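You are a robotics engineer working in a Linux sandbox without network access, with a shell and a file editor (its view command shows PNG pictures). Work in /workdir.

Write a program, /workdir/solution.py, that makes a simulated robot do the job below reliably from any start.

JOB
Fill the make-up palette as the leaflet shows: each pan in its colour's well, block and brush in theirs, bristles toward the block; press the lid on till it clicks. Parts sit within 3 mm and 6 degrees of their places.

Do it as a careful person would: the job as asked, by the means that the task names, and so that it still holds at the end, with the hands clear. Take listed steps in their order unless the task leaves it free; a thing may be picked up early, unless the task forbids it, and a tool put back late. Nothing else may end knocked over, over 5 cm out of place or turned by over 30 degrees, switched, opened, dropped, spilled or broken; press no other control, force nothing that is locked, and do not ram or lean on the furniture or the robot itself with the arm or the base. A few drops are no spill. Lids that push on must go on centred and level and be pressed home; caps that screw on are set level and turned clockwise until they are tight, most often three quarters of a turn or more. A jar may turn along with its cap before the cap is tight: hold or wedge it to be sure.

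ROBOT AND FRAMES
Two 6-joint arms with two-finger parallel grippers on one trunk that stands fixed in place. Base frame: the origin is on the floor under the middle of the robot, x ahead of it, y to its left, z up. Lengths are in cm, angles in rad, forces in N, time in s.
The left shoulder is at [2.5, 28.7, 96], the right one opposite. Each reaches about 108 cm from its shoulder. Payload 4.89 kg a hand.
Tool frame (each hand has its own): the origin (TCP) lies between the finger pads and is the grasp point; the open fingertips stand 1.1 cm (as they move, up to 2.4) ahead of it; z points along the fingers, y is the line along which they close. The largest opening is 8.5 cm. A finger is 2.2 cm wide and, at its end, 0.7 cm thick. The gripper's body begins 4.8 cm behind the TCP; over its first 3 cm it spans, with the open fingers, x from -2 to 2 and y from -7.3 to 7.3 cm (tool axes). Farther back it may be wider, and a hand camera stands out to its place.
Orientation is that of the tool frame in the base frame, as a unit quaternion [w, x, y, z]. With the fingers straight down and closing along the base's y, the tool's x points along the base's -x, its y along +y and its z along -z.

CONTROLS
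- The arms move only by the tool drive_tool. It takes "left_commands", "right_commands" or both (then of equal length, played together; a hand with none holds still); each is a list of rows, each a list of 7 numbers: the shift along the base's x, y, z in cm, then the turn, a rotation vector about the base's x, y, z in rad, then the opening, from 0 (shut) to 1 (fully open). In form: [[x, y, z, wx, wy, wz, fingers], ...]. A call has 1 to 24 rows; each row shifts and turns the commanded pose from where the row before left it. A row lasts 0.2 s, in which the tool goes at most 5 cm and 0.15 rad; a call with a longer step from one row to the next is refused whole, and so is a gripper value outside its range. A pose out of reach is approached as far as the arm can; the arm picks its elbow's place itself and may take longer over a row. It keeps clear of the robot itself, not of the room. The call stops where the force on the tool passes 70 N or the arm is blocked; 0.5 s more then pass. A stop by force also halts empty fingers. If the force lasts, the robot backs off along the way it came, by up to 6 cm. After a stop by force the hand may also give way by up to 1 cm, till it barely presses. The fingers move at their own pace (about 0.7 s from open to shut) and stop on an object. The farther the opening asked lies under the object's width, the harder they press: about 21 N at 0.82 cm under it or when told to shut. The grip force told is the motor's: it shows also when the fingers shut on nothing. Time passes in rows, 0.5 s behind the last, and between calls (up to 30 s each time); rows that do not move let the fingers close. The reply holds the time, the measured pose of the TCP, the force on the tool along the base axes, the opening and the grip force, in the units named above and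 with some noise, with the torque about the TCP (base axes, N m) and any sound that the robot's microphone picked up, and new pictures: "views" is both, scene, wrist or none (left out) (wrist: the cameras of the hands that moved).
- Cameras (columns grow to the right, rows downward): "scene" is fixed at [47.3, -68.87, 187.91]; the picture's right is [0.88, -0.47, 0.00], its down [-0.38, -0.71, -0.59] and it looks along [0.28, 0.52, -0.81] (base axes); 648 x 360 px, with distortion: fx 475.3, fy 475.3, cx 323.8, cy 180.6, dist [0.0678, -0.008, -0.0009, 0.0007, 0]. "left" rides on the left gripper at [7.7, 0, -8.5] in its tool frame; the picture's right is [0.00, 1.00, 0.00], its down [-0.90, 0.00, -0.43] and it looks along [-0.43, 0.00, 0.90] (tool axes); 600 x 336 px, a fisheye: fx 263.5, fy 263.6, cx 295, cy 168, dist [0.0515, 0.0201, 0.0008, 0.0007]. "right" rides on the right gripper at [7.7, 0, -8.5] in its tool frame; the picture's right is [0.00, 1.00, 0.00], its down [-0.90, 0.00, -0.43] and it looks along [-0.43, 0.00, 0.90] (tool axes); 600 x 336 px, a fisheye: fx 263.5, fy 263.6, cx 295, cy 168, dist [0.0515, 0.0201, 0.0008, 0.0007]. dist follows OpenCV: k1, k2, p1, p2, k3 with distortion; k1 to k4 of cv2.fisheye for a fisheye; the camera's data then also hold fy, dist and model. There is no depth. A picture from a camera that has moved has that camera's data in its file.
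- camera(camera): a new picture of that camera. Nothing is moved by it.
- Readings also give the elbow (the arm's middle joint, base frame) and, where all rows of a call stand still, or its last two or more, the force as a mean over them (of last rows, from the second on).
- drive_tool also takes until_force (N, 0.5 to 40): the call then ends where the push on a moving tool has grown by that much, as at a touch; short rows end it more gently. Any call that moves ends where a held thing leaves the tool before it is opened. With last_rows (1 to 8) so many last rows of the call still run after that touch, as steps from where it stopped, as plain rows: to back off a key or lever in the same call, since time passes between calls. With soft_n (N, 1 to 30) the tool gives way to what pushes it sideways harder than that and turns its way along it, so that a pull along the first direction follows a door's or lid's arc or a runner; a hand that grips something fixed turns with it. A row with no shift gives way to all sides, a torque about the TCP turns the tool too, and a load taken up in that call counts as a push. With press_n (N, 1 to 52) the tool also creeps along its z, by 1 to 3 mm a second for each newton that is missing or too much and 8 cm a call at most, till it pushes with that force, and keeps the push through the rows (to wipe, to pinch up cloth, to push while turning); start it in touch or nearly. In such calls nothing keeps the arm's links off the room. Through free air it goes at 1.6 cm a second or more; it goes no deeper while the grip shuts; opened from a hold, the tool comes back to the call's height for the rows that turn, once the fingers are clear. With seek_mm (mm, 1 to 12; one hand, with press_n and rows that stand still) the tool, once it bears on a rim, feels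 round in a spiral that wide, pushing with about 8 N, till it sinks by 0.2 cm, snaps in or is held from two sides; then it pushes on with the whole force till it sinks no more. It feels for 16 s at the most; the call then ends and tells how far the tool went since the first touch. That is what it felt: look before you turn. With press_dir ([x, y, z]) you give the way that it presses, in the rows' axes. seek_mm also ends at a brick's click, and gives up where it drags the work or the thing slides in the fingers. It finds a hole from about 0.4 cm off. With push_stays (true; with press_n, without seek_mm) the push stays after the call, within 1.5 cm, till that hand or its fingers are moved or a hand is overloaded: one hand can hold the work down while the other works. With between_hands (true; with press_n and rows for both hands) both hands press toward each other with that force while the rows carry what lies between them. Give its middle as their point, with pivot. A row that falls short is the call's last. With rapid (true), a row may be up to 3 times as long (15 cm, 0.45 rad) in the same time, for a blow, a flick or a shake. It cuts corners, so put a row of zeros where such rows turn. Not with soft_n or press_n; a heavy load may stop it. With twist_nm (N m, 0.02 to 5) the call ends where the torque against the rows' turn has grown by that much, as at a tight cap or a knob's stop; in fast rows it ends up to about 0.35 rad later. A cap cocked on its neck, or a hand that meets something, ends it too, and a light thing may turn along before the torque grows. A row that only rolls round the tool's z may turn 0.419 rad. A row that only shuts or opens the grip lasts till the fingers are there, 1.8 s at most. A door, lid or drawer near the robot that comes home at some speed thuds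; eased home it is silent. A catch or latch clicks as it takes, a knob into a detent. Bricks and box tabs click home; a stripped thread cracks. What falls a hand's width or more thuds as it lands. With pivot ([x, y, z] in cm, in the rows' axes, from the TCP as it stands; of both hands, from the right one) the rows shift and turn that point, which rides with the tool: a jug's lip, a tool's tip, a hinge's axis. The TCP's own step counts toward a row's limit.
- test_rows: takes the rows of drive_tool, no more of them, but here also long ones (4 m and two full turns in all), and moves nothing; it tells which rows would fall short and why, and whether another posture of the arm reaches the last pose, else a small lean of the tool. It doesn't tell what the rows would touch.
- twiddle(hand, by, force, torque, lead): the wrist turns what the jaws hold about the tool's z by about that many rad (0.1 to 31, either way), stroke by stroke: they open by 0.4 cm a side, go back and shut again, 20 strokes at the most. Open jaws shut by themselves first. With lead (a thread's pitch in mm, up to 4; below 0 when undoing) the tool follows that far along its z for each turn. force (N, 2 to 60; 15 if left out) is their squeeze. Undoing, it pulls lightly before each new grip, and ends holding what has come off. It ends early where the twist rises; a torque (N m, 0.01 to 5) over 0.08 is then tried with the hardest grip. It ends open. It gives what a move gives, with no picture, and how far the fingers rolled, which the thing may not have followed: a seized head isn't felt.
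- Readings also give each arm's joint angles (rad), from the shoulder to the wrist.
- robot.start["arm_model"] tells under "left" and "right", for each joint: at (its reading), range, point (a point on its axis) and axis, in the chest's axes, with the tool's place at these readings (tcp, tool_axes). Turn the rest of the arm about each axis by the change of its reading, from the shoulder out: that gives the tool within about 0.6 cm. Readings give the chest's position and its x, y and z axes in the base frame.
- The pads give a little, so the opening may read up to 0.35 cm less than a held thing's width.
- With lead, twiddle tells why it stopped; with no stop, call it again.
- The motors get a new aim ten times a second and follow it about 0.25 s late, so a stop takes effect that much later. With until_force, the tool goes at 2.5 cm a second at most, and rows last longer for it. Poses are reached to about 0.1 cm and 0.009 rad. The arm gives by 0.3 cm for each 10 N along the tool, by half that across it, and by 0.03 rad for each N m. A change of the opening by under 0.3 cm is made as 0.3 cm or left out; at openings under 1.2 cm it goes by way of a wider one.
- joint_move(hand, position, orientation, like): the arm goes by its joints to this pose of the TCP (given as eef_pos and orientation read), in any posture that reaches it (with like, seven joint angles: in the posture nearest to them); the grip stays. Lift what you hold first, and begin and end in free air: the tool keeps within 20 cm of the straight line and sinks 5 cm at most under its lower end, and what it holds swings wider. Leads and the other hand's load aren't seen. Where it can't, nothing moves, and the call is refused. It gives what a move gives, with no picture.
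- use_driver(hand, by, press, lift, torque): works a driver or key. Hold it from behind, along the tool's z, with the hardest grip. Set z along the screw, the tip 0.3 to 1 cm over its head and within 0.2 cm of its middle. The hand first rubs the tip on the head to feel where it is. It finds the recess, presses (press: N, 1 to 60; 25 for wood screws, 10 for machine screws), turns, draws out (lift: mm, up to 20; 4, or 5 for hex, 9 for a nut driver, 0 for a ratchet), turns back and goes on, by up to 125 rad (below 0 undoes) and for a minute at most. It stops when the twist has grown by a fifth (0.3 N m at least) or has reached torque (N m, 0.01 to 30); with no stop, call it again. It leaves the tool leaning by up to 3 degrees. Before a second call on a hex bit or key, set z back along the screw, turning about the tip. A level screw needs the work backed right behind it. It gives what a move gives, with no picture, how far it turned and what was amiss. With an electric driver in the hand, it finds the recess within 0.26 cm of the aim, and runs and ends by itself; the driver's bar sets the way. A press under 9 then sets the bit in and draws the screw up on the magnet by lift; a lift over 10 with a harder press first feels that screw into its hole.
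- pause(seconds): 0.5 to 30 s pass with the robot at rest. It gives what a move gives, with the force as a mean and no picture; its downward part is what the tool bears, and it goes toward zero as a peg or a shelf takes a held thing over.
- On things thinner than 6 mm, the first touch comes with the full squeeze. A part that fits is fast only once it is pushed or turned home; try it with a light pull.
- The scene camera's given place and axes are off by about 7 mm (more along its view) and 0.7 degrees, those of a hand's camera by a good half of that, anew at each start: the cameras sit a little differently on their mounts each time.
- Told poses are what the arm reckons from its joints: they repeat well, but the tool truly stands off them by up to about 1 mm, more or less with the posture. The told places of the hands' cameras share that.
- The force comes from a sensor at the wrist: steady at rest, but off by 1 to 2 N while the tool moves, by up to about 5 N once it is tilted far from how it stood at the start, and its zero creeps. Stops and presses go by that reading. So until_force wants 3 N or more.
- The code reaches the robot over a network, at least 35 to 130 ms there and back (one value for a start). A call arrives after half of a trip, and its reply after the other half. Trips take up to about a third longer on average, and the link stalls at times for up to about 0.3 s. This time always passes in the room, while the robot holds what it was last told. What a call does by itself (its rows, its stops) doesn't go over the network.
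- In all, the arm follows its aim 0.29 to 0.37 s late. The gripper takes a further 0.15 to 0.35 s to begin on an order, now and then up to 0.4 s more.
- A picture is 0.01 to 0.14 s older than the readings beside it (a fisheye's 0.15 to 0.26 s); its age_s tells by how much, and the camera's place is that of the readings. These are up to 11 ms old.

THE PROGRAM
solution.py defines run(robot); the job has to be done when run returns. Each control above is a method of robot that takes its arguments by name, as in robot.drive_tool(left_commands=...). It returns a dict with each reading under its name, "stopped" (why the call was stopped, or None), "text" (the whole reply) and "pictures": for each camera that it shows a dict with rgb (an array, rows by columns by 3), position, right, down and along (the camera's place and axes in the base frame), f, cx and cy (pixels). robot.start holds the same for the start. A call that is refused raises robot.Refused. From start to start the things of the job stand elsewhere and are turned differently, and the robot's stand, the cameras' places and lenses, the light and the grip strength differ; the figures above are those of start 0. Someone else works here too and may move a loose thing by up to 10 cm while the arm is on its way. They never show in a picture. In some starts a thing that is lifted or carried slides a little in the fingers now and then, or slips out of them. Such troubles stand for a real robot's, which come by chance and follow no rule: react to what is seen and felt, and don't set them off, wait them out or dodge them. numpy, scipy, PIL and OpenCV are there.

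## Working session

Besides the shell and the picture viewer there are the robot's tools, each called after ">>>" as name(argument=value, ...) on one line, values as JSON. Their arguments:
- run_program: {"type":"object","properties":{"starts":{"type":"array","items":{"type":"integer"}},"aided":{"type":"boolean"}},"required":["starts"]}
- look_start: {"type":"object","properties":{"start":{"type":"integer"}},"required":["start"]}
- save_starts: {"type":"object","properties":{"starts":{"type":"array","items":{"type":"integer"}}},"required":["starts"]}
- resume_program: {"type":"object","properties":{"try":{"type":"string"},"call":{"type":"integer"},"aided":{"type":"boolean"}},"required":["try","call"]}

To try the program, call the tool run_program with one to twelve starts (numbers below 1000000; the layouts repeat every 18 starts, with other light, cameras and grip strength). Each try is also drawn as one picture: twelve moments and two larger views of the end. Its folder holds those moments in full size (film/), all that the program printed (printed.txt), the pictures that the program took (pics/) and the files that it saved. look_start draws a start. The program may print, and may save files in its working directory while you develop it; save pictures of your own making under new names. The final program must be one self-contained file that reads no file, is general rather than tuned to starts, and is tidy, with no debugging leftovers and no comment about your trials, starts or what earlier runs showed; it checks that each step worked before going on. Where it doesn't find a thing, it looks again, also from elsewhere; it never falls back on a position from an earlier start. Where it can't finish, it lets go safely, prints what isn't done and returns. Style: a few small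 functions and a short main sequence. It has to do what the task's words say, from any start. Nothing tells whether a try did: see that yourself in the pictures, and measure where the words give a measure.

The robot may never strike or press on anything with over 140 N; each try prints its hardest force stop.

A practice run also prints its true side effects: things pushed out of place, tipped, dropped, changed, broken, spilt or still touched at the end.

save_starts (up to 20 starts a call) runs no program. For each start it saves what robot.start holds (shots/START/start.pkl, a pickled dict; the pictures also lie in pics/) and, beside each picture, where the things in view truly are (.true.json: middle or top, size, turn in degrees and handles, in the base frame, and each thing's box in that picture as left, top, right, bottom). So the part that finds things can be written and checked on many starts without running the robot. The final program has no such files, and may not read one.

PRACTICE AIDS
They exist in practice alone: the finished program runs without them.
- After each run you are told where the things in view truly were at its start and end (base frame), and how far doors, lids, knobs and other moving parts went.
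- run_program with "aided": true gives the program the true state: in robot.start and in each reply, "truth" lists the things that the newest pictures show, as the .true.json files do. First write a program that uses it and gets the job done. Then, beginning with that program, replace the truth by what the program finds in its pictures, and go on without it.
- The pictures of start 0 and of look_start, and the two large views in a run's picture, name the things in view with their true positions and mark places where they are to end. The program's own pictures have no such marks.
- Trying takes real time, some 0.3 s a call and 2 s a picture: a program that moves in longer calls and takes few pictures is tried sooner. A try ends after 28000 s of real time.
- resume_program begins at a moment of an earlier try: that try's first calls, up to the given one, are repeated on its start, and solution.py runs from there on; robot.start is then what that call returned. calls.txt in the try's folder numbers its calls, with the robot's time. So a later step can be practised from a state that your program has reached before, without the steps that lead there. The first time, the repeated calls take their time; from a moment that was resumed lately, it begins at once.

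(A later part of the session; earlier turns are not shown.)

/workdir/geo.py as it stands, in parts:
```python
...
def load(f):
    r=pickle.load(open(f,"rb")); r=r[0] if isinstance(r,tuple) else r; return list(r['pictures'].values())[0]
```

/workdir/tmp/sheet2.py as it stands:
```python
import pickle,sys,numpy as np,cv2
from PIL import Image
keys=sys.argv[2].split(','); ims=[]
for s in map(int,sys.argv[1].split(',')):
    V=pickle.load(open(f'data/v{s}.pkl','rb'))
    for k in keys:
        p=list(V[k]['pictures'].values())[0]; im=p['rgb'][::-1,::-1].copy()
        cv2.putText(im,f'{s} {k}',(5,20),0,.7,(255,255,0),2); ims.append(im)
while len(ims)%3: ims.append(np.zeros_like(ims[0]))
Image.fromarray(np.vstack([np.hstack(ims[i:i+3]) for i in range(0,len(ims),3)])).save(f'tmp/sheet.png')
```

View /workdir/tmp/sheet.png

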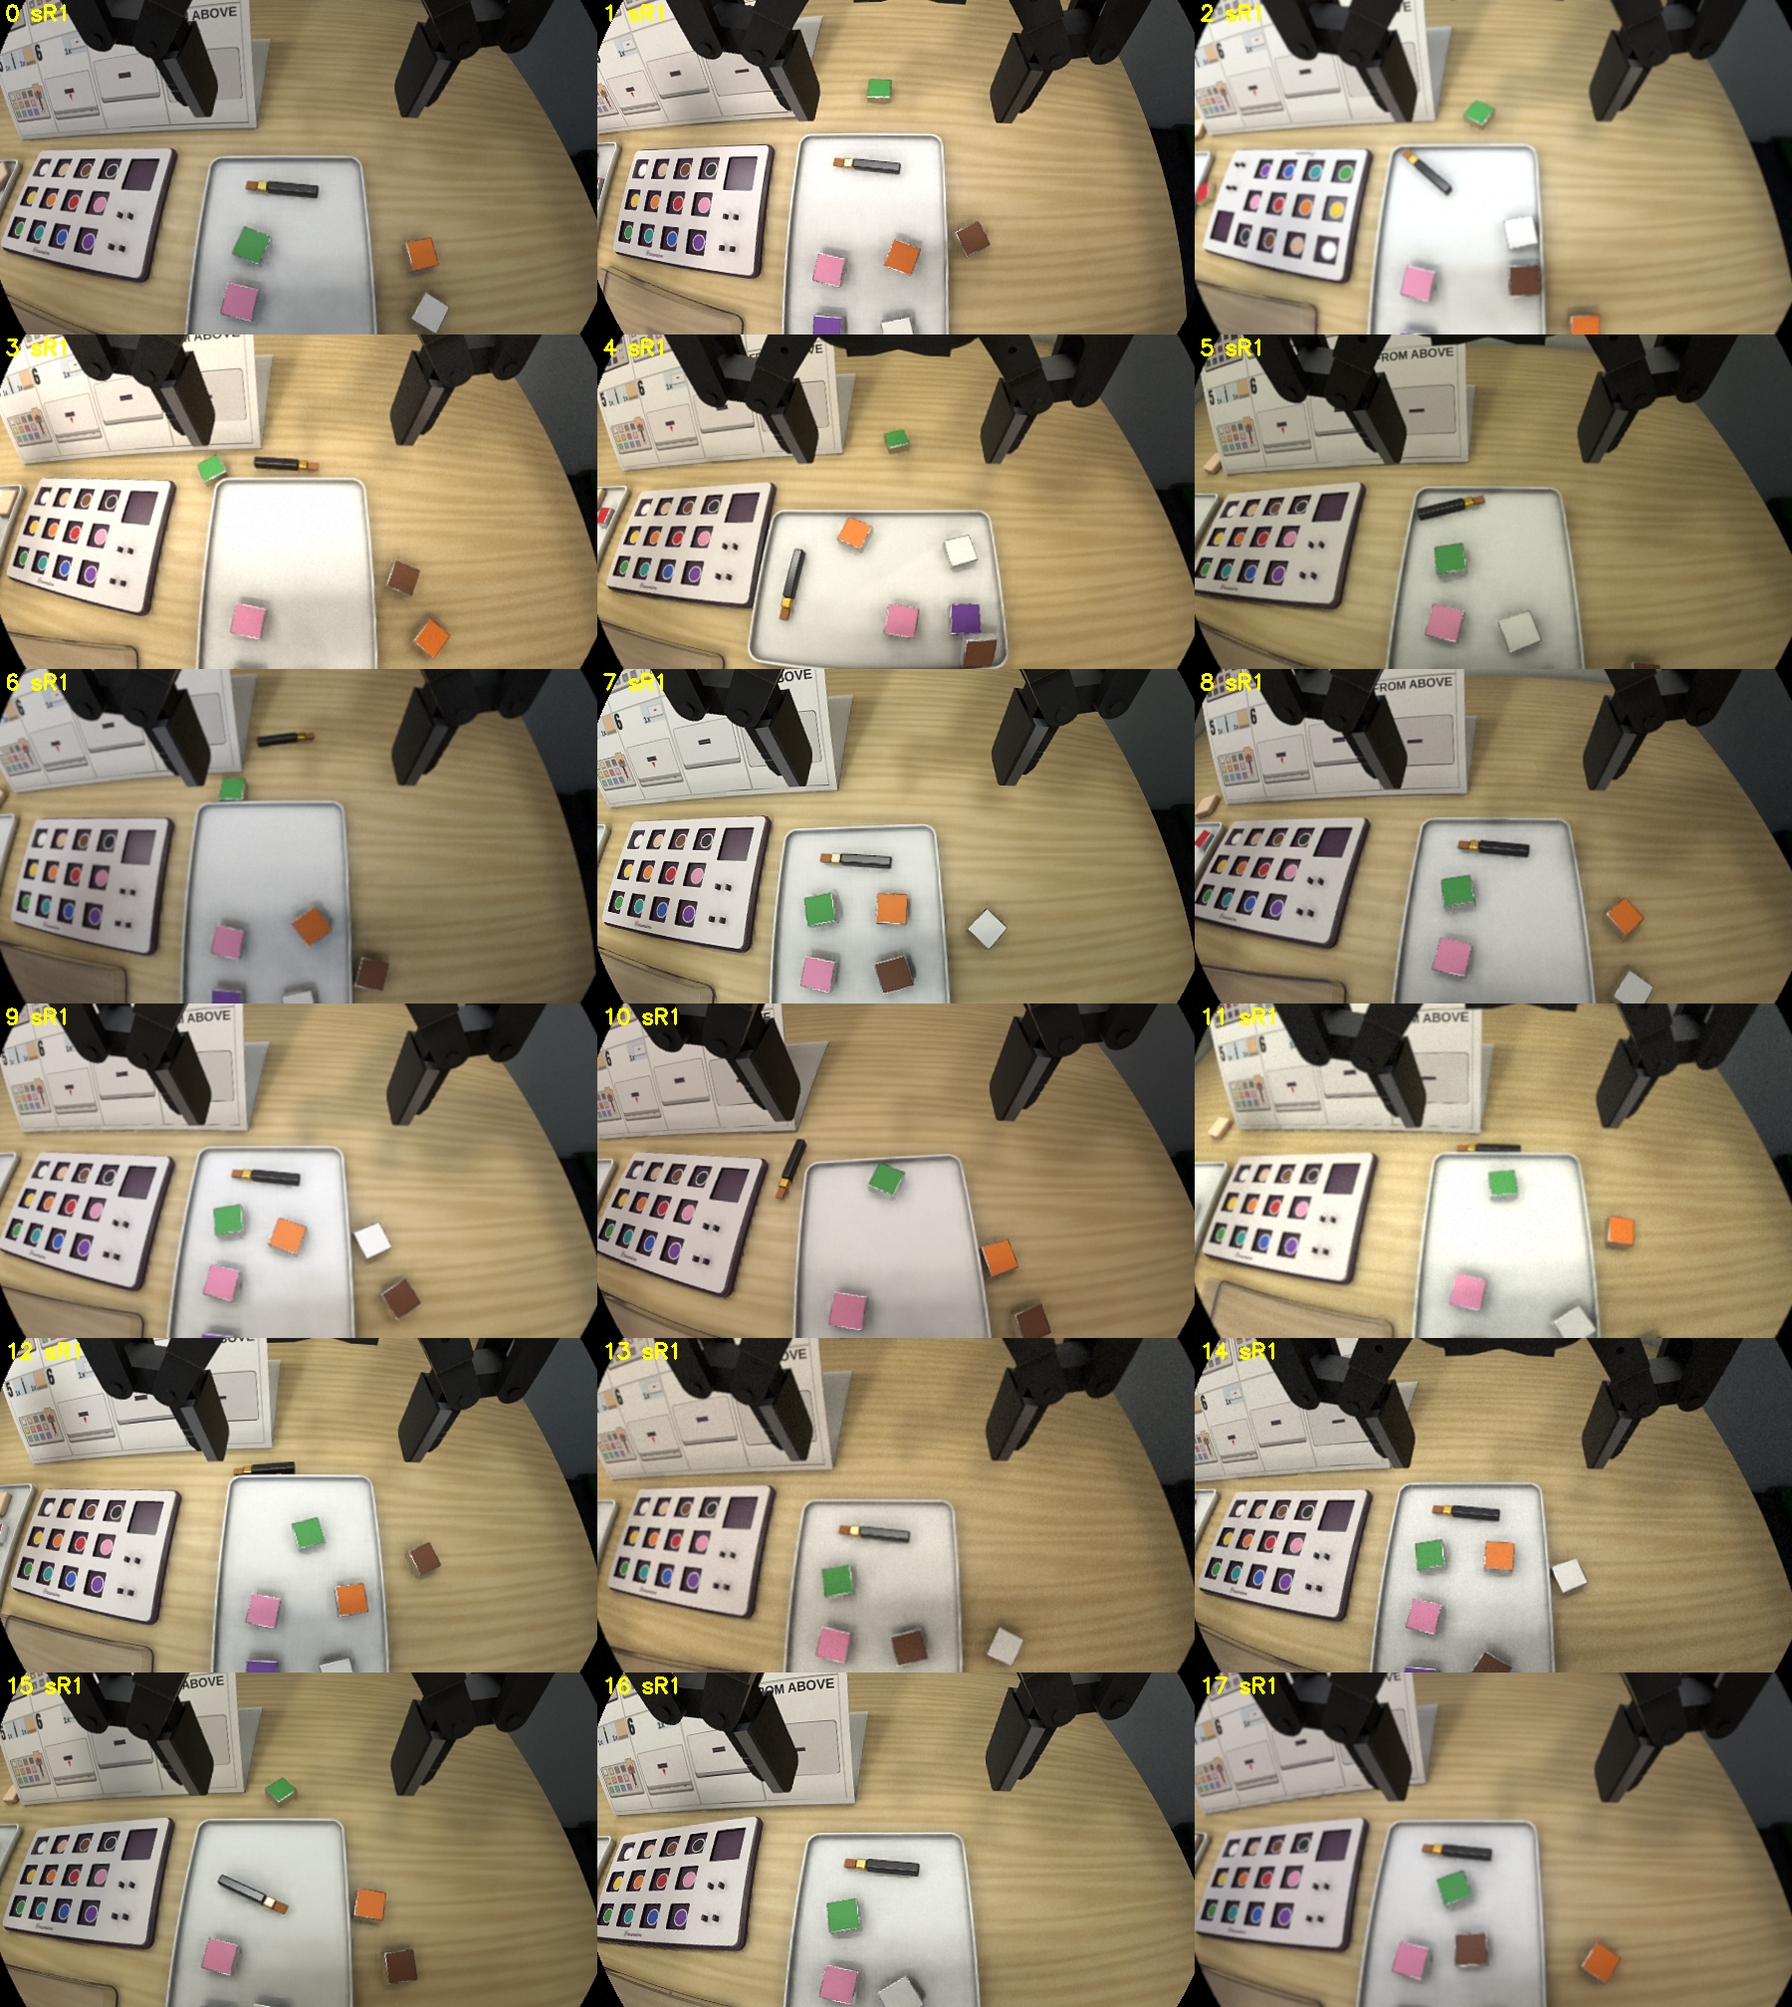

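```bash
cd /workdir && python3 tmp/sheet2.py 0,1,2,3,4,5,6,7,8,9,10,11,12,13,14,15,16,17 sL1
```

```text
(no output)
```

View /workdir/tmp/sheet.png

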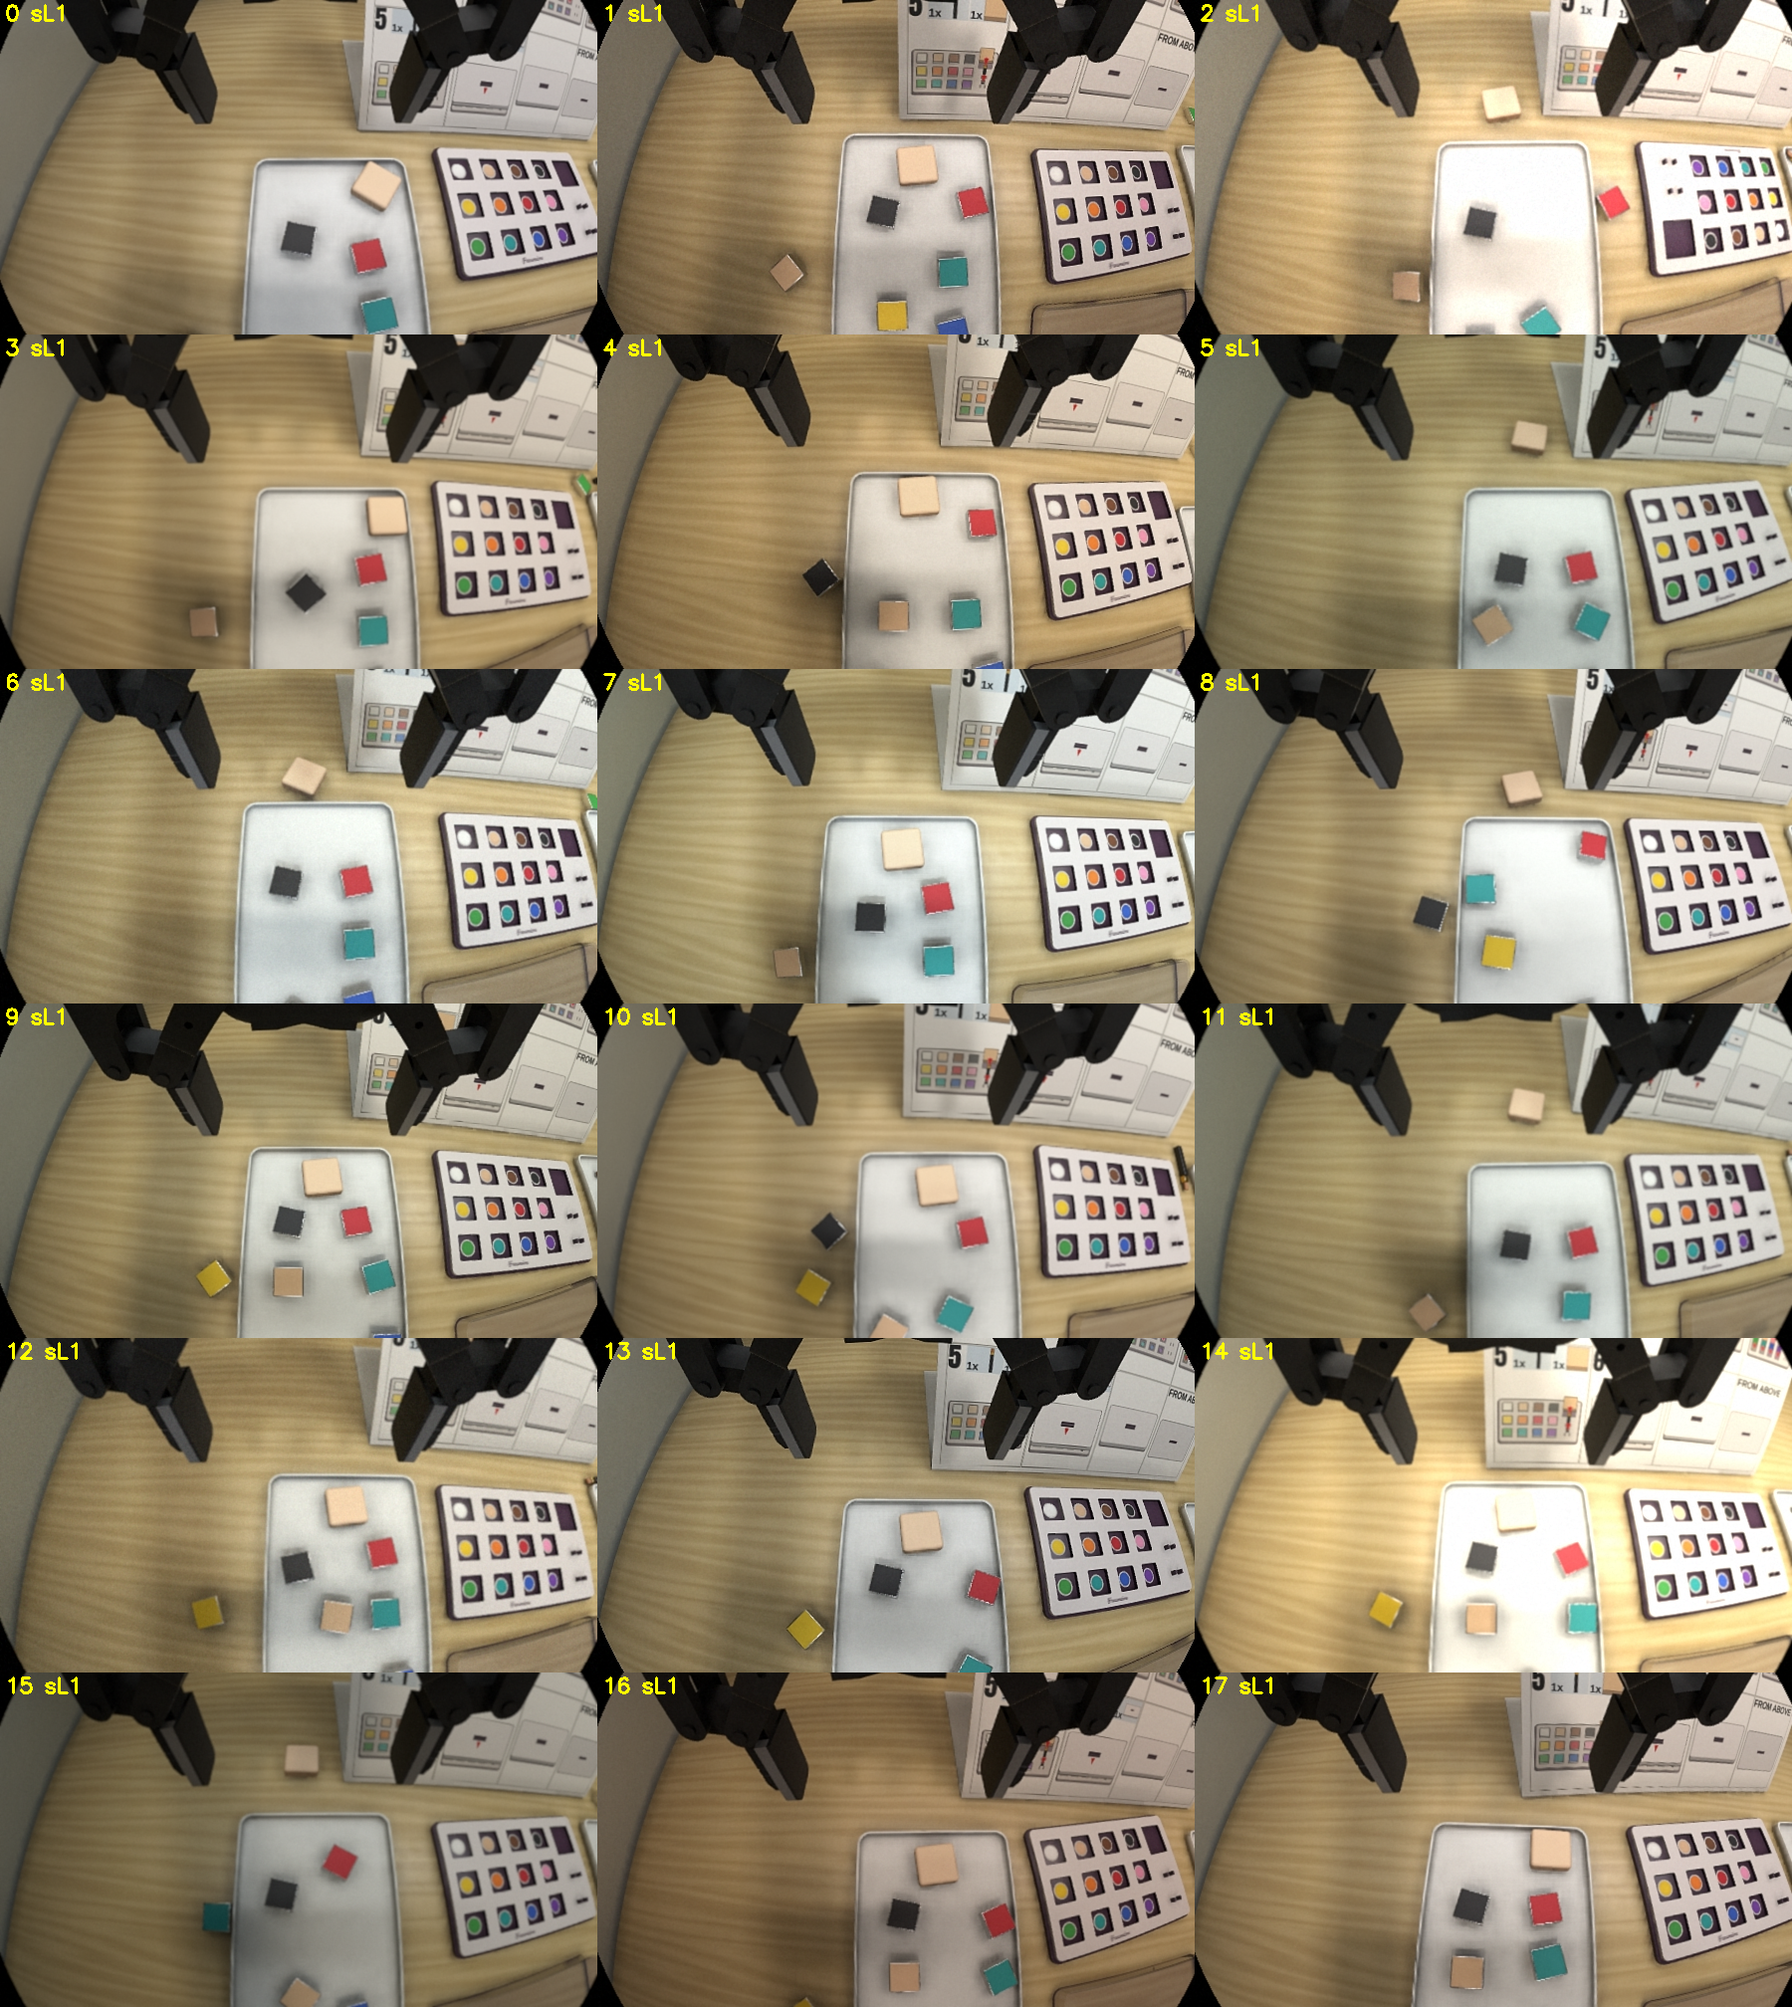

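```bash
cd /workdir && python3 - <<'E'
import pickle,numpy as np
V=pickle.load(open('data/v0.pkl','rb'))
r=V['sR0']; print([k for k in r]); print({k:(v if k!='rgb' else v.shape) for k,v in r['pictures']['right'].items()})
print(r['truth'][0]); print([t['name'] for t in r['truth']])
for s in range(18):
    V=pickle.load(open(f'data/v{s}.pkl','rb')); T={}
    for r in V.values():
        for t in r['truth']: T[t['name']]=t
    print(s,[ (k,v['centre'],v['size'],v['yaw']) for k,v in T.items() if 'pan' not in k and k not in('palette case','palette lid','lip brush','blending block')], V['start']['chest position'])
E
```

```text
['stopped', 'text', 'time_s', 'left_eef_pos', 'left_orientation', 'left_contact_force', 'left_mean force', 'left_torque', 'left_finger_gap', 'left_finger_force', 'left_joint angles', 'left_elbow', 'right_eef_pos', 'right_orientation', 'right_contact_force', 'right_mean force', 'right_torque', 'right_finger_gap', 'right_finger_force', 'right_joint angles', 'right_elbow', "right joints allow a turn about the tool's z of", 'chest position', 'chest axes', 'truth', 'pictures']
{'position': array([ 73.08, -19.57, 100.23]), 'right': array([ 2.0e-04,  1.0e+00, -1.3e-03]), 'down': array([9.364e-01, 3.000e-04, 3.510e-01]), 'along': array([ 0.351 , -0.0014, -0.9364]), 'f': 263.5, 'cx': 295.0, 'cy': 168.0, 'fy': 263.6, 'dist': array([0.0515, 0.0201, 0.0008, 0.0007]), 'model': 'fisheye', 'age_s': 0.223, 'rgb': (336, 600, 3)}
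{'name': 'palette case', 'centre': [94.5, 7.4, 75.0], 'size': [24.4, 15.2, 2.0], 'yaw': -91.0, 'tilt': 0, 'foot_top_z': [74.0, 76.0]}
['palette case', 'white pan', 'beige pan', 'brown pan', 'black pan', 'yellow pan', 'orange pan', 'red pan', 'pink pan', 'green pan', 'teal pan', 'blue pan', 'purple pan', 'blending block', 'lip brush', 'palette lid']
0 [] [-0.01, 0.01, 95.99]
1 [] [0.01, -0.0, 96.0]
2 [] [-0.01, -0.0, 96.0]
3 [] [0.01, 0.01, 96.02]
4 [] [0.01, -0.0, 96.01]
5 [] [0.01, -0.03, 95.97]
6 [] [0.01, 0.01, 96.0]
7 [] [-0.01, 0.0, 96.0]
8 [] [0.0, 0.01, 96.01]
9 [] [0.0, 0.0, 96.0]
10 [] [0.0, 0.03, 95.99]
11 [('left refill tray', [82.4, 46.6, 74.6], [16.0, 24.0, 1.3], -90.0), ('palette leaflet', [109.6, 20.9, 87.3], [42.0, 19.3, 26.5], -94.0), ('right refill tray', [83.5, -2.5, 74.6], [16.0, 24.0, 1.3], -90.0)] [0.0, 0.01, 95.98]
12 [] [-0.0, 0.0, 96.01]
13 [] [-0.0, 0.0, 96.01]
14 [] [-0.01, -0.01, 95.99]
15 [('left refill tray', [83.5, 46.5, 74.6], [16.0, 24.0, 1.3], -90.0), ('palette leaflet', [109.5, 22.0, 87.3], [42.0, 19.3, 26.5], -90.0)] [-0.01, 0.0, 96.02]
16 [] [0.0, 0.01, 95.99]
17 [] [0.0, -0.01, 96.0]
```

```bash
cd /workdir && cat > src/a_base.py <<'E'
"""Fill the make-up palette as its leaflet shows and press the lid on.

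Lengths are in cm and angles in degrees. A pose is a 4x4 matrix; a thing's own
frame has its origin in the middle of its underside.
"""
import itertools
from collections import namedtuple

import cv2
import numpy as np
from scipy.ndimage import gaussian_filter1d, maximum_filter
from scipy.optimize import least_squares, linear_sum_assignment
from scipy.spatial.transform import Rotation

# ---------------------------------------------------------------- the product

PLATE_TOP, PLATE_HALF = 1.2, (11.85, 7.27)
WELL_FLOOR, WELL_PLAY = 0.7, 0.07
LEAFLET_ROWS = (('black', 'brown', 'beige', 'white'),
                ('pink', 'red', 'orange', 'yellow'),
                ('purple', 'blue', 'teal', 'green'))
PANS = [name for row in LEAFLET_ROWS for name in row]
PARTS = PANS + ['brush', 'block']
SIZE = {**dict.fromkeys(PANS, (2.8, 2.8, 1.3)), 'block': (4.0, 4.0, 1.5), 'brush': (1.0, 5.0, 1.2)}
SEAT = {name: (3.8 - 4.4 * i, 4.4 - 4.4 * j, WELL_FLOOR)
        for j, row in enumerate(LEAFLET_ROWS) for i, name in enumerate(row)}
SEAT.update(block=(8.6, 3.8, WELL_FLOOR), brush=(8.6, -3.43, PLATE_TOP))
USUAL_TABLE = 74.0


# ------------------------------------------------------------------- geometry

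def turn(axis, angle):
    return Rotation.from_euler(axis, angle, degrees=True).as_matrix()


def frame(place=(0, 0, 0), axes=np.eye(3)):
    pose = np.eye(4)
    pose[:3, :3], pose[:3, 3] = axes, place
    return pose


def flat(x, y, z, yaw=0):
    return frame((x, y, z), turn('z', yaw))


def nudge(step):
    """The pose of a shift and a rotation vector."""
    return frame(step[:3], Rotation.from_rotvec(step[3:6]).as_matrix())


def apply(pose, points):
    return np.asarray(points, float) @ pose[:3, :3].T + pose[:3, 3]


def inverse(pose):
    return frame(-pose[:3, 3] @ pose[:3, :3], pose[:3, :3].T)


def yaw_of(pose):
    return np.degrees(np.arctan2(pose[1, 0] - pose[0, 1], pose[0, 0] + pose[1, 1]))


def lean_of(pose):
    return np.degrees(np.arccos(min(pose[2, 2], 1)))


def wrap(angle, period=360):
    return (angle + period / 2) % period - period / 2


def grid(half_x, half_y, step):
    """Points of a plane, as an array of rows (y) by columns (x) by 3."""
    nx, ny = round(half_x / step), round(half_y / step)
    x, y = np.meshgrid(np.arange(-nx, nx + 1) * step, np.arange(-ny, ny + 1) * step)
    return np.dstack([x, y, np.zeros_like(x)])


def rectangle(centre, half, spacing, corner=0.3, sign=1):
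    """Points along a level rectangle's sides, each with its outward normal: n by 6."""
    edges = []
    for across, side in itertools.product((0, 1), (-1, 1)):
        reach = half[1 - across] - corner
        for along in np.linspace(-reach, reach, max(2, round(2 * reach / spacing) + 1)):
            edge = np.r_[centre, 0., 0, 0]
            edge[across] += side * half[across]
            edge[1 - across] += along
            edge[3 + across] = side * sign
            edges.append(edge)
    return np.array(edges)


def tip_length(gap):
    """How far the fingertips stand ahead of the TCP."""
    return np.interp(gap, (2.8, 4.3, 6.5, 8.5), (2.37, 2.19, 1.75, 1.05))


# ------------------------------------------------------------------- pictures

class View:
    """A picture with its camera; `mount` is the measured error of the camera's seat."""

    def __init__(self, picture, mount=np.eye(4), tool=None, gap=0):
        self.lens, self.mount, self.tool, self.gap = picture, mount, tool, gap
        self.rgb = picture['rgb'].astype(np.float32)
        self.told = frame(picture['position'], np.array([picture[k] for k in ('right', 'down', 'along')]).T)

    def eye(self):
        return (self.told @ self.mount)[:3, 3]

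    def pixels(self, points):
        x, y, z = np.moveaxis(apply(inverse(self.told @ self.mount), points), -1, 0)
        lens, k = self.lens, self.lens['dist']
        if lens.get('model') == 'fisheye':
            radius = np.hypot(x, y) + 1e-9
            angle = np.minimum(np.arctan2(radius, z), 1.5)
            scale = angle * np.polyval([*k[::-1], 1], angle ** 2) / radius
            u, v = x * scale, y * scale
        else:
            x, y = x / z, y / z
            square = x * x + y * y
            scale = np.polyval([k[4], k[1], k[0], 1], np.minimum(square, 2))
            u = x * scale + 2 * k[2] * x * y + k[3] * (square + 2 * x * x)
            v = y * scale + 2 * k[3] * x * y + k[2] * (square + 2 * y * y)
        return np.stack([lens['f'] * u + lens['cx'], lens['fy'] * v + lens['cy']], -1)

    def sample(self, pixels):
        where = np.atleast_2d(pixels.T).T.astype(np.float32).reshape(len(pixels), -1, 2)
        colours = cv2.remap(self.rgb, where, None, cv2.INTER_CUBIC, borderMode=cv2.BORDER_REPLICATE)
        return np.maximum(colours, 0).reshape(*pixels.shape[:-1], 3)

    def colours(self, points):
        return self.sample(self.pixels(points))

    def sees(self, points):
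        """Which points lie in the picture and not behind the camera's own fingers."""
        pixels, size = self.pixels(points), np.array(self.rgb.shape[1::-1])
        seen = ((pixels > 3) & (pixels < size - 4)).all(-1) & (np.linalg.norm(pixels - size / 2, axis=-1) < 305)
        if self.tool is None:
            return seen
        eye = apply(inverse(self.tool), self.eye())
        ray = apply(inverse(self.tool), points) - eye
        for face in (1.2, -1.2):
            share = (face - eye[0]) / np.minimum(ray[..., 0], -1e-6)
            side = np.abs(eye[1] + share * ray[..., 1]) - self.gap / 2
            back = tip_length(self.gap) + 0.15 - eye[2] - share * ray[..., 2]
            finger = (back > 0) & (side > -0.15) & (side < 1.1 + 0.35 * back)
            seen &= ~((share < 1) & (finger | (back > 3.7)))
        return seen


def darker(profiles):
    """Rises across an edge that is darker on its outer side."""
    return -profiles.mean(-1)


def find_edges(view, pose, edges, reach, rising):
    """Look up to `reach` to either side of a model's edge points for the edge in the picture.

    Gives the model's points that were found, their pixels and the edge's normals there.
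    """
    points, normals = apply(pose, edges[:, :3]), edges[:, 3:] @ pose[:3, :3].T
    at = view.pixels(points)
    along = view.pixels(points + 0.01 * np.cross(pose[:3, 2], normals)) - at
    along /= np.linalg.norm(along, axis=1, keepdims=True) + 1e-12
    across = along[:, ::-1] * (1, -1)
    scale = ((view.pixels(points + 0.01 * normals) - at) * across).sum(1) / 0.01
    across *= np.sign(scale)[:, None]
    limit = np.clip(reach * np.abs(scale), 1.5, 25)
    steps = np.arange(-limit.max() - 3, limit.max() + 3, 0.25)
    lines = at[:, None] + steps[:, None] * across[:, None]
    profiles = sum(view.sample(lines + k * along[:, None]) for k in (-1.5, 0, 1.5)) / 3
    slope = 4 * gaussian_filter1d(rising(profiles), 2.0, axis=1, order=1)
    peaks = (slope == maximum_filter(slope, (1, 5))) & (np.abs(steps) <= limit[:, None])
    best, rows = np.where(peaks, slope, 0).argmax(1).clip(1, len(steps) - 2), np.arange(len(at))
    before, top, after = (slope[rows, best + k] for k in (-1, 0, 1))
    offset = steps[best] + 0.125 * (before - after) / np.minimum(before - 2 * top + after, -1e-6)
    good = peaks[rows, best] & (top > 3) & view.sees(points)
    return edges[good, :3], (at + offset[:, None] * across)[good], across[good]


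def misfit(view, pose, found):
    """How far, in pixels, the found edges lie outside the model's."""
    points, pixels, normals = found
    return ((pixels - view.pixels(apply(pose, points))) * normals).sum(1)


LEVEL, SPACE = [0, 1, 5], [0, 1, 2, 3, 4, 5]


def fit(views, pose, edges, rising, reaches, free=LEVEL):
    """Move a model until its edges lie on the pictures'. Gives its pose and the share that fits.

    Blur makes all edges seem a little farther in or out; that much is fitted along.
    """
    bleed = 0.0
    for reach in reaches:
        found = [find_edges(view, pose, edges, reach, rising) for view in views]

        def moved(x):
            step = np.zeros(6)
            step[free] = x[1:]
            return pose @ nudge(step)

        def errors(x):
            misses = [misfit(view, moved(x), hits) - x[0] for view, hits in zip(views, found)]
            return np.concatenate(misses + [0.5 * x])

        result = least_squares(errors, np.r_[bleed, np.zeros(len(free))], loss='cauchy', f_scale=0.3 + 2 * reach)
        pose, bleed = moved(result.x), result.x[0]
    visible = sum(view.sees(apply(pose, edges[:, :3])).sum() for view in views)
    fitting = (np.abs(result.fun[:-len(free) - 1]) < 1).sum()
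    return pose, fitting / max(visible, 0.3 * len(edges))


# ------------------------------------------------------------------- the case

def case_edges(filled=()):
    """The edges of the case's light plate: its outline and its empty wells."""
    edges = [rectangle((0, 0, PLATE_TOP), PLATE_HALF, 0.7, corner=1.2)]
    for name in PANS + ['block']:
        if name not in filled:
            half = (SIZE[name][0] + WELL_PLAY) / 2
            edges.append(rectangle((*SEAT[name][:2], PLATE_TOP), (half, half), 0.5, corner=0.4, sign=-1))
    return np.vstack(edges)


def case_picture(points):
    """How bright the empty case is at points of its top."""
    x, y = points[..., 0], points[..., 1]
    shade = ((np.abs(x) < PLATE_HALF[0]) & (np.abs(y) < PLATE_HALF[1])).astype(np.float32)
    for name in PANS + ['block']:
        dx, dy = x - SEAT[name][0], y - SEAT[name][1]
        shade[np.maximum(np.abs(dx), np.abs(dy)) < SIZE[name][0] / 2] = 0.1
    return cv2.GaussianBlur(shade, (0, 0), 1)


def search_case(view, height, centre=(85, 5), half=(30, 45), step=0.3):
    """The best match of the case's pattern in a picture, at any turn: its score and pose."""
    points = grid(*half, step) + (*centre, height + PLATE_TOP)
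    shade = view.colours(points).min(-1)
    shade[~view.sees(points)] = np.median(shade)
    shade -= cv2.GaussianBlur(shade, (0, 0), 3 / step)
    around, best = grid(14.4, 14.4, step), (-1, None)
    for yaw in range(-180, 180, 3):
        local = around @ turn('z', yaw)
        inside = (np.abs(local[..., 0]) < PLATE_HALF[0] + 0.3) & (np.abs(local[..., 1]) < PLATE_HALF[1] + 0.3)
        pattern = case_picture(local)
        pattern = (pattern - pattern[inside].mean()) * inside
        energy = cv2.matchTemplate(shade ** 2, inside.astype(np.float32), cv2.TM_CCORR)
        match = cv2.matchTemplate(shade, pattern, cv2.TM_CCORR) / np.sqrt((energy + 100 * inside.sum()) * (pattern ** 2).sum())
        row, column = np.unravel_index(match.argmax(), match.shape)
        if match[row, column] > best[0]:
            x, y, _ = points[row + len(around) // 2, column + len(around) // 2]
            best = match[row, column], flat(x, y, height, yaw)
    return best


def calibrate(views, case, free_height):
    """Fit a hand camera's mount and the case's pose together to several of its pictures."""
    edges, mount = case_edges(), np.zeros(6)
    for reach in (0.7, 0.5, 0.3, 0.15, 0.15):
        found = [find_edges(view, case, edges, reach, darker) for view in views]

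        def moved(x):
            for view in views:
                view.mount = nudge(x[:6])
            return case @ flat(x[6], x[7], x[8] * free_height, x[9])

        def errors(x):
            pose = moved(x)
            misses = [misfit(view, pose, hits) - x[10] for view, hits in zip(views, found)]
            return np.concatenate(misses + [x * (1, 1, 1, 50, 50, 50, 0.1, 0.1, 0.1, 0.1, 1)])

        result = least_squares(errors, np.r_[mount, np.zeros(5)], loss='cauchy', f_scale=0.3 + 2 * reach)
        case, mount = moved(result.x), result.x[:6]
    visible = sum(view.sees(apply(case, edges[:, :3])).sum() for view in views)
    return nudge(mount), case, (np.abs(result.fun) < 1).sum() / visible, result.x[10]
E
cat > tl.py <<'E'
import sys,pickle,glob,numpy as np,cv2
from PIL import Image
G={}
def build():
    return '\n\n'.join(open(f).read() for f in sorted(glob.glob('/workdir/src/[a-z]_*.py')))
exec(compile(build(),'built.py','exec'),globals())
open('/workdir/built.py','w').write(build())
def toolpose(r,side):
    w,x,y,z=r[side+'_orientation']; return frame(r[side+'_eef_pos'],Rotation.from_quat([x,y,z,w]).as_matrix())
def mk(r,side=None,mount=np.eye(4)):
    side=side or list(r['pictures'])[0]
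    if side=='scene': return View(r['pictures'][side])
    return View(r['pictures'][side],mount,toolpose(r,side),r[side+'_finger_gap'])
def data(s): return pickle.load(open(f'/workdir/data/v{s}.pkl','rb'))
def truth(V):
    T={}
    for r in V.values():
        for t in r['truth']: T[t['name'].replace(' pan','').replace('palette ','').replace('blending ','').replace('lip ','').replace(' refill','')]=t
    return T
def sheet(ims,n,f='tmp/sheet.png'):
    ims=[np.clip(i,0,255).astype(np.uint8) for i in ims]; ims=[np.dstack([i]*3) if i.ndim==2 else i for i in ims]
    while len(ims)%n: ims.append(np.zeros_like(ims[0]))
    Image.fromarray(np.vstack([np.hstack(ims[i:i+n]) for i in range(0,len(ims),n)])).save('/workdir/'+f)
def mstr(m): return f"{m[:3,3].round(2)} {np.degrees(Rotation.from_matrix(m[:3,:3]).as_rotvec()).round(2)}"
def pstr(p): return f"{p[:3,3].round(2)} yaw {yaw_of(p):.2f} lean {lean_of(p):.1f}"
np.set_printoptions(suppress=True,linewidth=200)
E
cat > t1.py <<'E'
from tl import *
import time
out={}
for s in range(18):
    V=data(s); T=truth(V); t=time.time()
    sc,case=search_case(mk(V['start'],'scene'),74)
    t1=time.time()-t
    L=[mk(V[k]) for k in ('c0','c1','c2')]
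    sc2,case=search_case(L[0],74,case[:2,3],(20,20))
    m,c,q,b=calibrate(L,case,1)
    L=[mk(V[k]) for k in ('c0','c1','c2','sL1','lid')]
    m2,c2,q2,b2=calibrate(L,case,1)
    m3,c3,q3,b3=calibrate(L,case,0)
    R=[mk(V[k]) for k in ('sR0','sR1','brush')]
    m4,c4,q4,b4=calibrate(R,c3,0)
    out[s]=dict(left=m3,right=m4,case=c3)
    print(s,f'{sc:.2f} {sc2:.2f} {t1:.1f}s',T['case']['centre'][:2],T['case']['yaw'],'|',pstr(c)[:-9],f'{q:.2f} {b:.2f}','| z',c2[2,3].round(2),mstr(m3),'|',(c4-c3)[:2,3].round(2),f'{q4:.2f}')
pickle.dump(out,open('data/cal.pkl','wb'))
E
python3 t1.py
```

```text
0 0.78 0.77 0.3s [94.5, 7.4] -91.0 | [94.46  7.45 74.18] yaw -90.88 1.00 0.13 | z 74.14 [-0.1  -0.13 -0.13] [-0.26  0.51  0.14] | [0.13 0.01] 1.01
1 0.78 0.72 0.3s [86.7, 0.9] -89.0 | [86.75  0.75 73.9 ] yaw -88.99 1.00 0.01 | z 73.91 [ 0.01  0.03 -0.13] [-0.03  0.2  -0.04] | [-0.34  0.3 ] 1.01
2 0.78 0.62 0.3s [88.0, 10.4] 89.0 | [87.88 10.29 74.09] yaw 88.98 1.00 0.40 | z 74.08 [ 0.35 -0.39  0.23] [-0.33  0.46  0.46] | [0.18 0.28] 0.99
3 0.77 0.72 0.3s [88.6, 13.0] -93.0 | [88.58 13.07 73.96] yaw -92.35 1.00 0.20 | z 73.96 [-0.26  0.24  0.11] [-0.25 -0.13  0.05] | [0.02 0.06] 0.97
4 0.72 0.62 0.3s [87.6, 22.3] -88.0 | [87.5  22.35 74.01] yaw -87.81 1.00 0.03 | z 74.01 [-0.09 -0.45  0.29] [-0.18  0.09 -0.1 ] | [0.53 1.23] 0.59
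5 0.80 0.73 0.2s [93.2, 13.9] -86.0 | [93.2  14.02 74.  ] yaw -85.81 1.00 0.24 | z 74.01 [ 0.21 -0.02 -0.03] [-0.49 -0.07  0.33] | [0.2  0.08] 1.00
6 0.77 0.61 0.3s [86.8, 5.8] -91.0 | [86.95  5.89 74.07] yaw -91.30 1.00 0.14 | z 74.08 [ 0.39 -0.24  0.57] [-0.44  0.19  0.32] | [-0.15 -0.49] 0.99
7 0.75 0.72 0.3s [88.4, 14.6] -90.0 | [88.36 14.68 73.99] yaw -89.83 1.00 0.07 | z 73.99 [ 0.2  -0.21  0.29] [-0.26 -0.11 -0.22] | [0.15 0.02] 1.00
8 0.80 0.72 0.3s [93.4, 14.2] -90.0 | [93.41 14.28 73.97] yaw -89.81 1.00 0.15 | z 73.94 [-0.32 -0.06  0.34] [-0.31  0.06 -0.23] | [ 0.1  -0.18] 1.00
9 0.78 0.61 0.3s [92.5, 6.0] -93.0 | [92.48  5.75 74.16] yaw -93.14 1.00 0.07 | z 74.11 [ 0.03  0.21 -1.15] [-0.08  0.26  0.02] | [-0.14  0.2 ] 0.98
10 0.77 0.72 0.3s [88.4, 17.8] -94.0 | [88.27 17.82 74.12] yaw -94.33 1.01 0.19 | z 74.11 [-0.02 -0.29 -0.28] [-0.66  0.57  0.35] | [0.73 0.18] 0.46
11 0.80 0.70 0.6s [88.2, 24.6] -89.0 | [88.14 24.47 73.9 ] yaw -89.28 1.00 0.25 | z 73.91 [ 0.03  0.32 -0.45] [-0.18 -0.36  0.72] | [0.27 1.82] 0.56
12 0.79 0.68 0.3s [86.8, 13.7] -92.0 | [86.61 13.64 74.02] yaw -91.86 1.00 0.22 | z 74.01 [0.06 0.15 0.26] [ 0.02 -0.3   0.13] | [0.36 1.1 ] 0.61
13 0.82 0.69 0.3s [90.0, 6.8] -90.0 | [90.01  7.02 74.14] yaw -89.93 1.00 -0.00 | z 74.12 [-0.1  -0.36 -0.51] [-0.64  0.06 -0.32] | [ 0.7  -0.52] 0.89
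14 0.62 0.68 0.3s [92.5, 11.3] -90.0 | [92.37 11.34 73.86] yaw -90.40 1.00 0.29 | z 73.86 [ 0.07  0.04 -0.72] [-0.27  0.15 -0.11] | [0.44 0.06] 0.86
15 0.65 0.67 0.5s [87.9, 20.7] -87.0 | [87.77 20.66 74.05] yaw -86.36 1.00 0.25 | z 74.04 [-0.04 -0.42  0.16] [-0.16  0.16  0.28] | [0.48 0.03] 1.00
16 0.73 0.71 0.3s [89.5, 18.2] -84.0 | [89.52 18.13 74.2 ] yaw -84.19 1.00 0.08 | z 74.18 [-0.32 -0.03 -0.07] [-0.55  0.01  0.79] | [1.45 0.03] 0.56
17 0.77 0.64 0.3s [92.8, 10.2] -86.0 | [92.79 10.22 73.99] yaw -85.61 0.99 0.08 | z 74.0 [-0.01 -0.09  0.61] [-0.36 -0.09  0.23] | [ 0.04 -0.12] 1.00
```

```bash
cd /workdir && python3 - <<'E'
import re
s=open('src/a_base.py').read()
i=s.index('def calibrate(')
s=s[:i]+'''def calibrate(views, case):
    """Fit a hand camera's mount to several of its pictures of the case, whose height is known."""
    edges, found = case_edges(), []
    for view in views:
        pose = search_case(view, case[2, 3], case[:2, 3], (18, 18))[1]
        pose, _ = fit([view], pose, edges, darker, (0.6, 0.4, 0.2), SPACE)
        found.append(find_edges(view, pose, edges, 0.15, darker))

    def errors(x):
        pose = case @ flat(x[6], x[7], 0, x[8])
        misses = []
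        for view, hits in zip(views, found):
            view.mount = nudge(x[:6])
            misses.append(misfit(view, pose, hits) - x[9])
        return np.concatenate(misses + [x * (1, 1, 1, 50, 50, 50, 0.01, 0.01, 0.01, 1)])

    result = least_squares(errors, least_squares(errors, np.zeros(10)).x, loss='cauchy', f_scale=0.6)
    x = result.x
    return nudge(x[:6]), case @ flat(x[6], x[7], 0, x[8]), np.mean(np.abs(errors(x)) < 1)
'''
open('src/a_base.py','w').write(s)
E
cat > t1.py <<'E'
from tl import *
out={}
for s in range(18):
    V=data(s); T=truth(V)
    sc,case=search_case(mk(V['start'],'scene'),74)
    L=[mk(V[k]) for k in ('c0','c1','c2','sL1','lid')]
    m3,c3,q3=calibrate(L,case)
    R=[mk(V[k]) for k in ('sR0','sR1','brush')]
    m4,c4,q4=calibrate(R,c3)
    out[s]=dict(left=m3,right=m4,case=c3)
    print(s,(c3[:2,3]-T['case']['centre'][:2]).round(2),mstr(m3),f'{q3:.2f}','|',(c4-c3)[:2,3].round(2),mstr(m4),f'{q4:.2f}')
pickle.dump(out,open('data/cal.pkl','wb'))
E
python3 t1.py
```

```text
0 [-0.03  0.06] [-0.1  -0.13 -0.13] [-0.27  0.51  0.14] 0.99 | [0.14 0.01] [ 0.31 -0.33 -0.02] [ 0.   -0.34  0.28] 0.87
1 [ 0.06 -0.15] [ 0.01  0.03 -0.13] [-0.04  0.2  -0.04] 1.00 | [-0.32  0.3 ] [ 0.39 -0.08 -0.5 ] [ 0.32 -0.27 -0.63] 1.00
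2 [-0.11 -0.11] [ 0.35 -0.41  0.23] [-0.36  0.47  0.46] 0.99 | [0.18 0.28] [ 0.47 -0.03 -0.17] [-0.13 -0.09  0.4 ] 0.99
3 [-0.01  0.06] [-0.26  0.24  0.11] [-0.25 -0.13  0.05] 0.99 | [-0.19  0.08] [ 0.25 -0.88 -0.46] [ 0.5  -0.84  0.79] 0.86
4 [-0.1   0.05] [-0.09 -0.48  0.28] [-0.26  0.1  -0.06] 0.89 | [ 0.28 -0.04] [-0.06  0.12 -1.41] [-0.36 -0.06 -0.06] 0.97
5 [-0.    0.12] [ 0.21 -0.02 -0.03] [-0.49 -0.07  0.33] 1.00 | [0.21 0.08] [-0.06  0.23 -0.26] [-0.3  -0.43  0.03] 1.00
6 [0.16 0.08] [ 0.39 -0.24  0.57] [-0.46  0.19  0.32] 0.99 | [15.72 33.84] [33.99 14.71  5.88] [0.23 0.05 0.2 ] 0.94
7 [-0.04  0.07] [ 0.2  -0.21  0.29] [-0.26 -0.1  -0.22] 1.00 | [0.14 0.02] [ 0.1  -0.13  0.4 ] [0.09 0.1  0.35] 0.99
8 [0.01 0.07] [-0.32 -0.06  0.34] [-0.31  0.06 -0.23] 0.99 | [ 0.09 -0.18] [-0.15 -0.1   0.19] [-0.27  0.01 -0.1 ] 1.00
9 [-0.01 -0.26] [ 0.03  0.22 -1.15] [-0.07  0.26  0.02] 0.99 | [-0.14  0.2 ] [-0.15 -0.08 -0.07] [ 0.33 -0.06  0.08] 0.98
10 [-0.13  0.  ] [-0.02 -0.29 -0.28] [-0.66  0.57  0.35] 0.98 | [ 0.08 -0.11] [-0.35 -0.18  0.77] [ 0.12 -0.64  0.39] 0.86
11 [-0.05 -0.13] [ 0.03  0.32 -0.45] [-0.18 -0.36  0.72] 0.99 | [-0.28  0.16] [ 0.55  0.06 -0.39] [ 0.03  0.61 -0.27] 1.00
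12 [-0.19 -0.08] [0.06 0.16 0.27] [ 0.02 -0.3   0.13] 0.98 | [ 0.2  -0.27] [ 0.12  0.09 -0.48] [-0.08  0.1  -0.05] 0.99
13 [0.02 0.21] [-0.1  -0.37 -0.51] [-0.64  0.06 -0.32] 0.99 | [-0.09 -0.21] [ 0.04 -0.29 -0.26] [-0.34  0.28 -0.28] 1.00
14 [-0.13  0.03] [ 0.07  0.05 -0.72] [-0.26  0.15 -0.11] 0.99 | [0.42 0.01] [ 0.1   0.38 -0.38] [-0.33 -0.17 -0.23] 1.00
15 [-0.13 -0.05] [-0.03 -0.47  0.16] [-0.31  0.15  0.35] 0.90 | [0.45 0.03] [-0.27  0.26  0.3 ] [0.35 0.46 0.3 ] 1.00
16 [ 0.01 -0.08] [-0.32 -0.04 -0.07] [-0.56  0.01  0.79] 0.97 | [-0.18  0.15] [-0.23 -0.07  0.96] [-0.27 -0.33  0.38] 1.00
17 [0.01 0.  ] [ 0.01 -0.07  0.64] [-0.33 -0.17  0.23] 0.93 | [ 0.03 -0.12] [0.05 0.28 0.46] [-0.11  0.3  -0.11] 1.00
```

```bash
cd /workdir && python3 - <<'E'
s=open('src/a_base.py').read()
s=s.replace('''        pose, _ = fit([view], pose, edges, darker, (0.6, 0.4, 0.2), SPACE)
        found.append(find_edges(view, pose, edges, 0.15, darker))
''','''        pose = search_case(view, case[2, 3], case[:2, 3], (16, 16), yaws=yaw_of(case) + np.arange(-3, 4))[1]
        pose, _ = fit([view], pose, edges, darker, (0.6, 0.4, 0.2), SPACE)
        found.append(find_edges(view, pose, edges, 0.15, darker))
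''').replace('''        pose = search_case(view, case[2, 3], case[:2, 3], (18, 18))[1]
''','').replace("half=(30, 45), step=0.3):","half=(30, 45), yaws=range(-180, 180, 3), step=0.3):").replace("for yaw in range(-180, 180, 3):\n        local","for yaw in yaws:\n        local")
open('src/a_base.py','w').write(s)
E
python3 t1.py | cut -c1-200 | awk '{print $1,$NF}' | tr '\n' ' '
cat > t2.py <<'E'
from tl import *
C=pickle.load(open('data/cal.pkl','rb'))
ims=[]
for s,k,n in [(5,'white','white'),(2,'white','white'),(14,'block','block'),(14,'beige','beige'),(3,'beige','beige'),(11,'beige','beige'),(4,'brown','brown'),(4,'white','white'),(0,'block','block'),(3,'block','block'),(5,'block','block'),(15,'white','white'),(11,'brush','brush'),(12,'brush','brush'),(6,'brush','brush'),(15,'brush','brush'),(10,'brush','brush'),(5,'brush','brush')]:
    V=data(s); T=truth(V); side=list(V[k]['pictures'])[0]; v=mk(V[k],mount=C[s][side])
    t=T[n]; P=apply(flat(*t['centre'][:2],t['foot_top_z'][1],-90),grid(4.5,4.5,0.03))[::-1]
    im=v.colours(P).clip(0,255).astype(np.uint8).copy(); cv2.putText(im,f'{s} {n}',(5,20),0,.6,(255,0,0),2); ims.append(im)
sheet(ims,6)
E
python3 t2.py
```

```text
0 1.00 1 1.00 2 0.99 3 0.97 4 0.98 5 1.00 6 0.98 7 0.99 8 1.00 9 0.98 10 0.99 11 1.00 12 0.99 13 1.00 14 0.96 15 1.00 16 1.00 17 1.00 
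```

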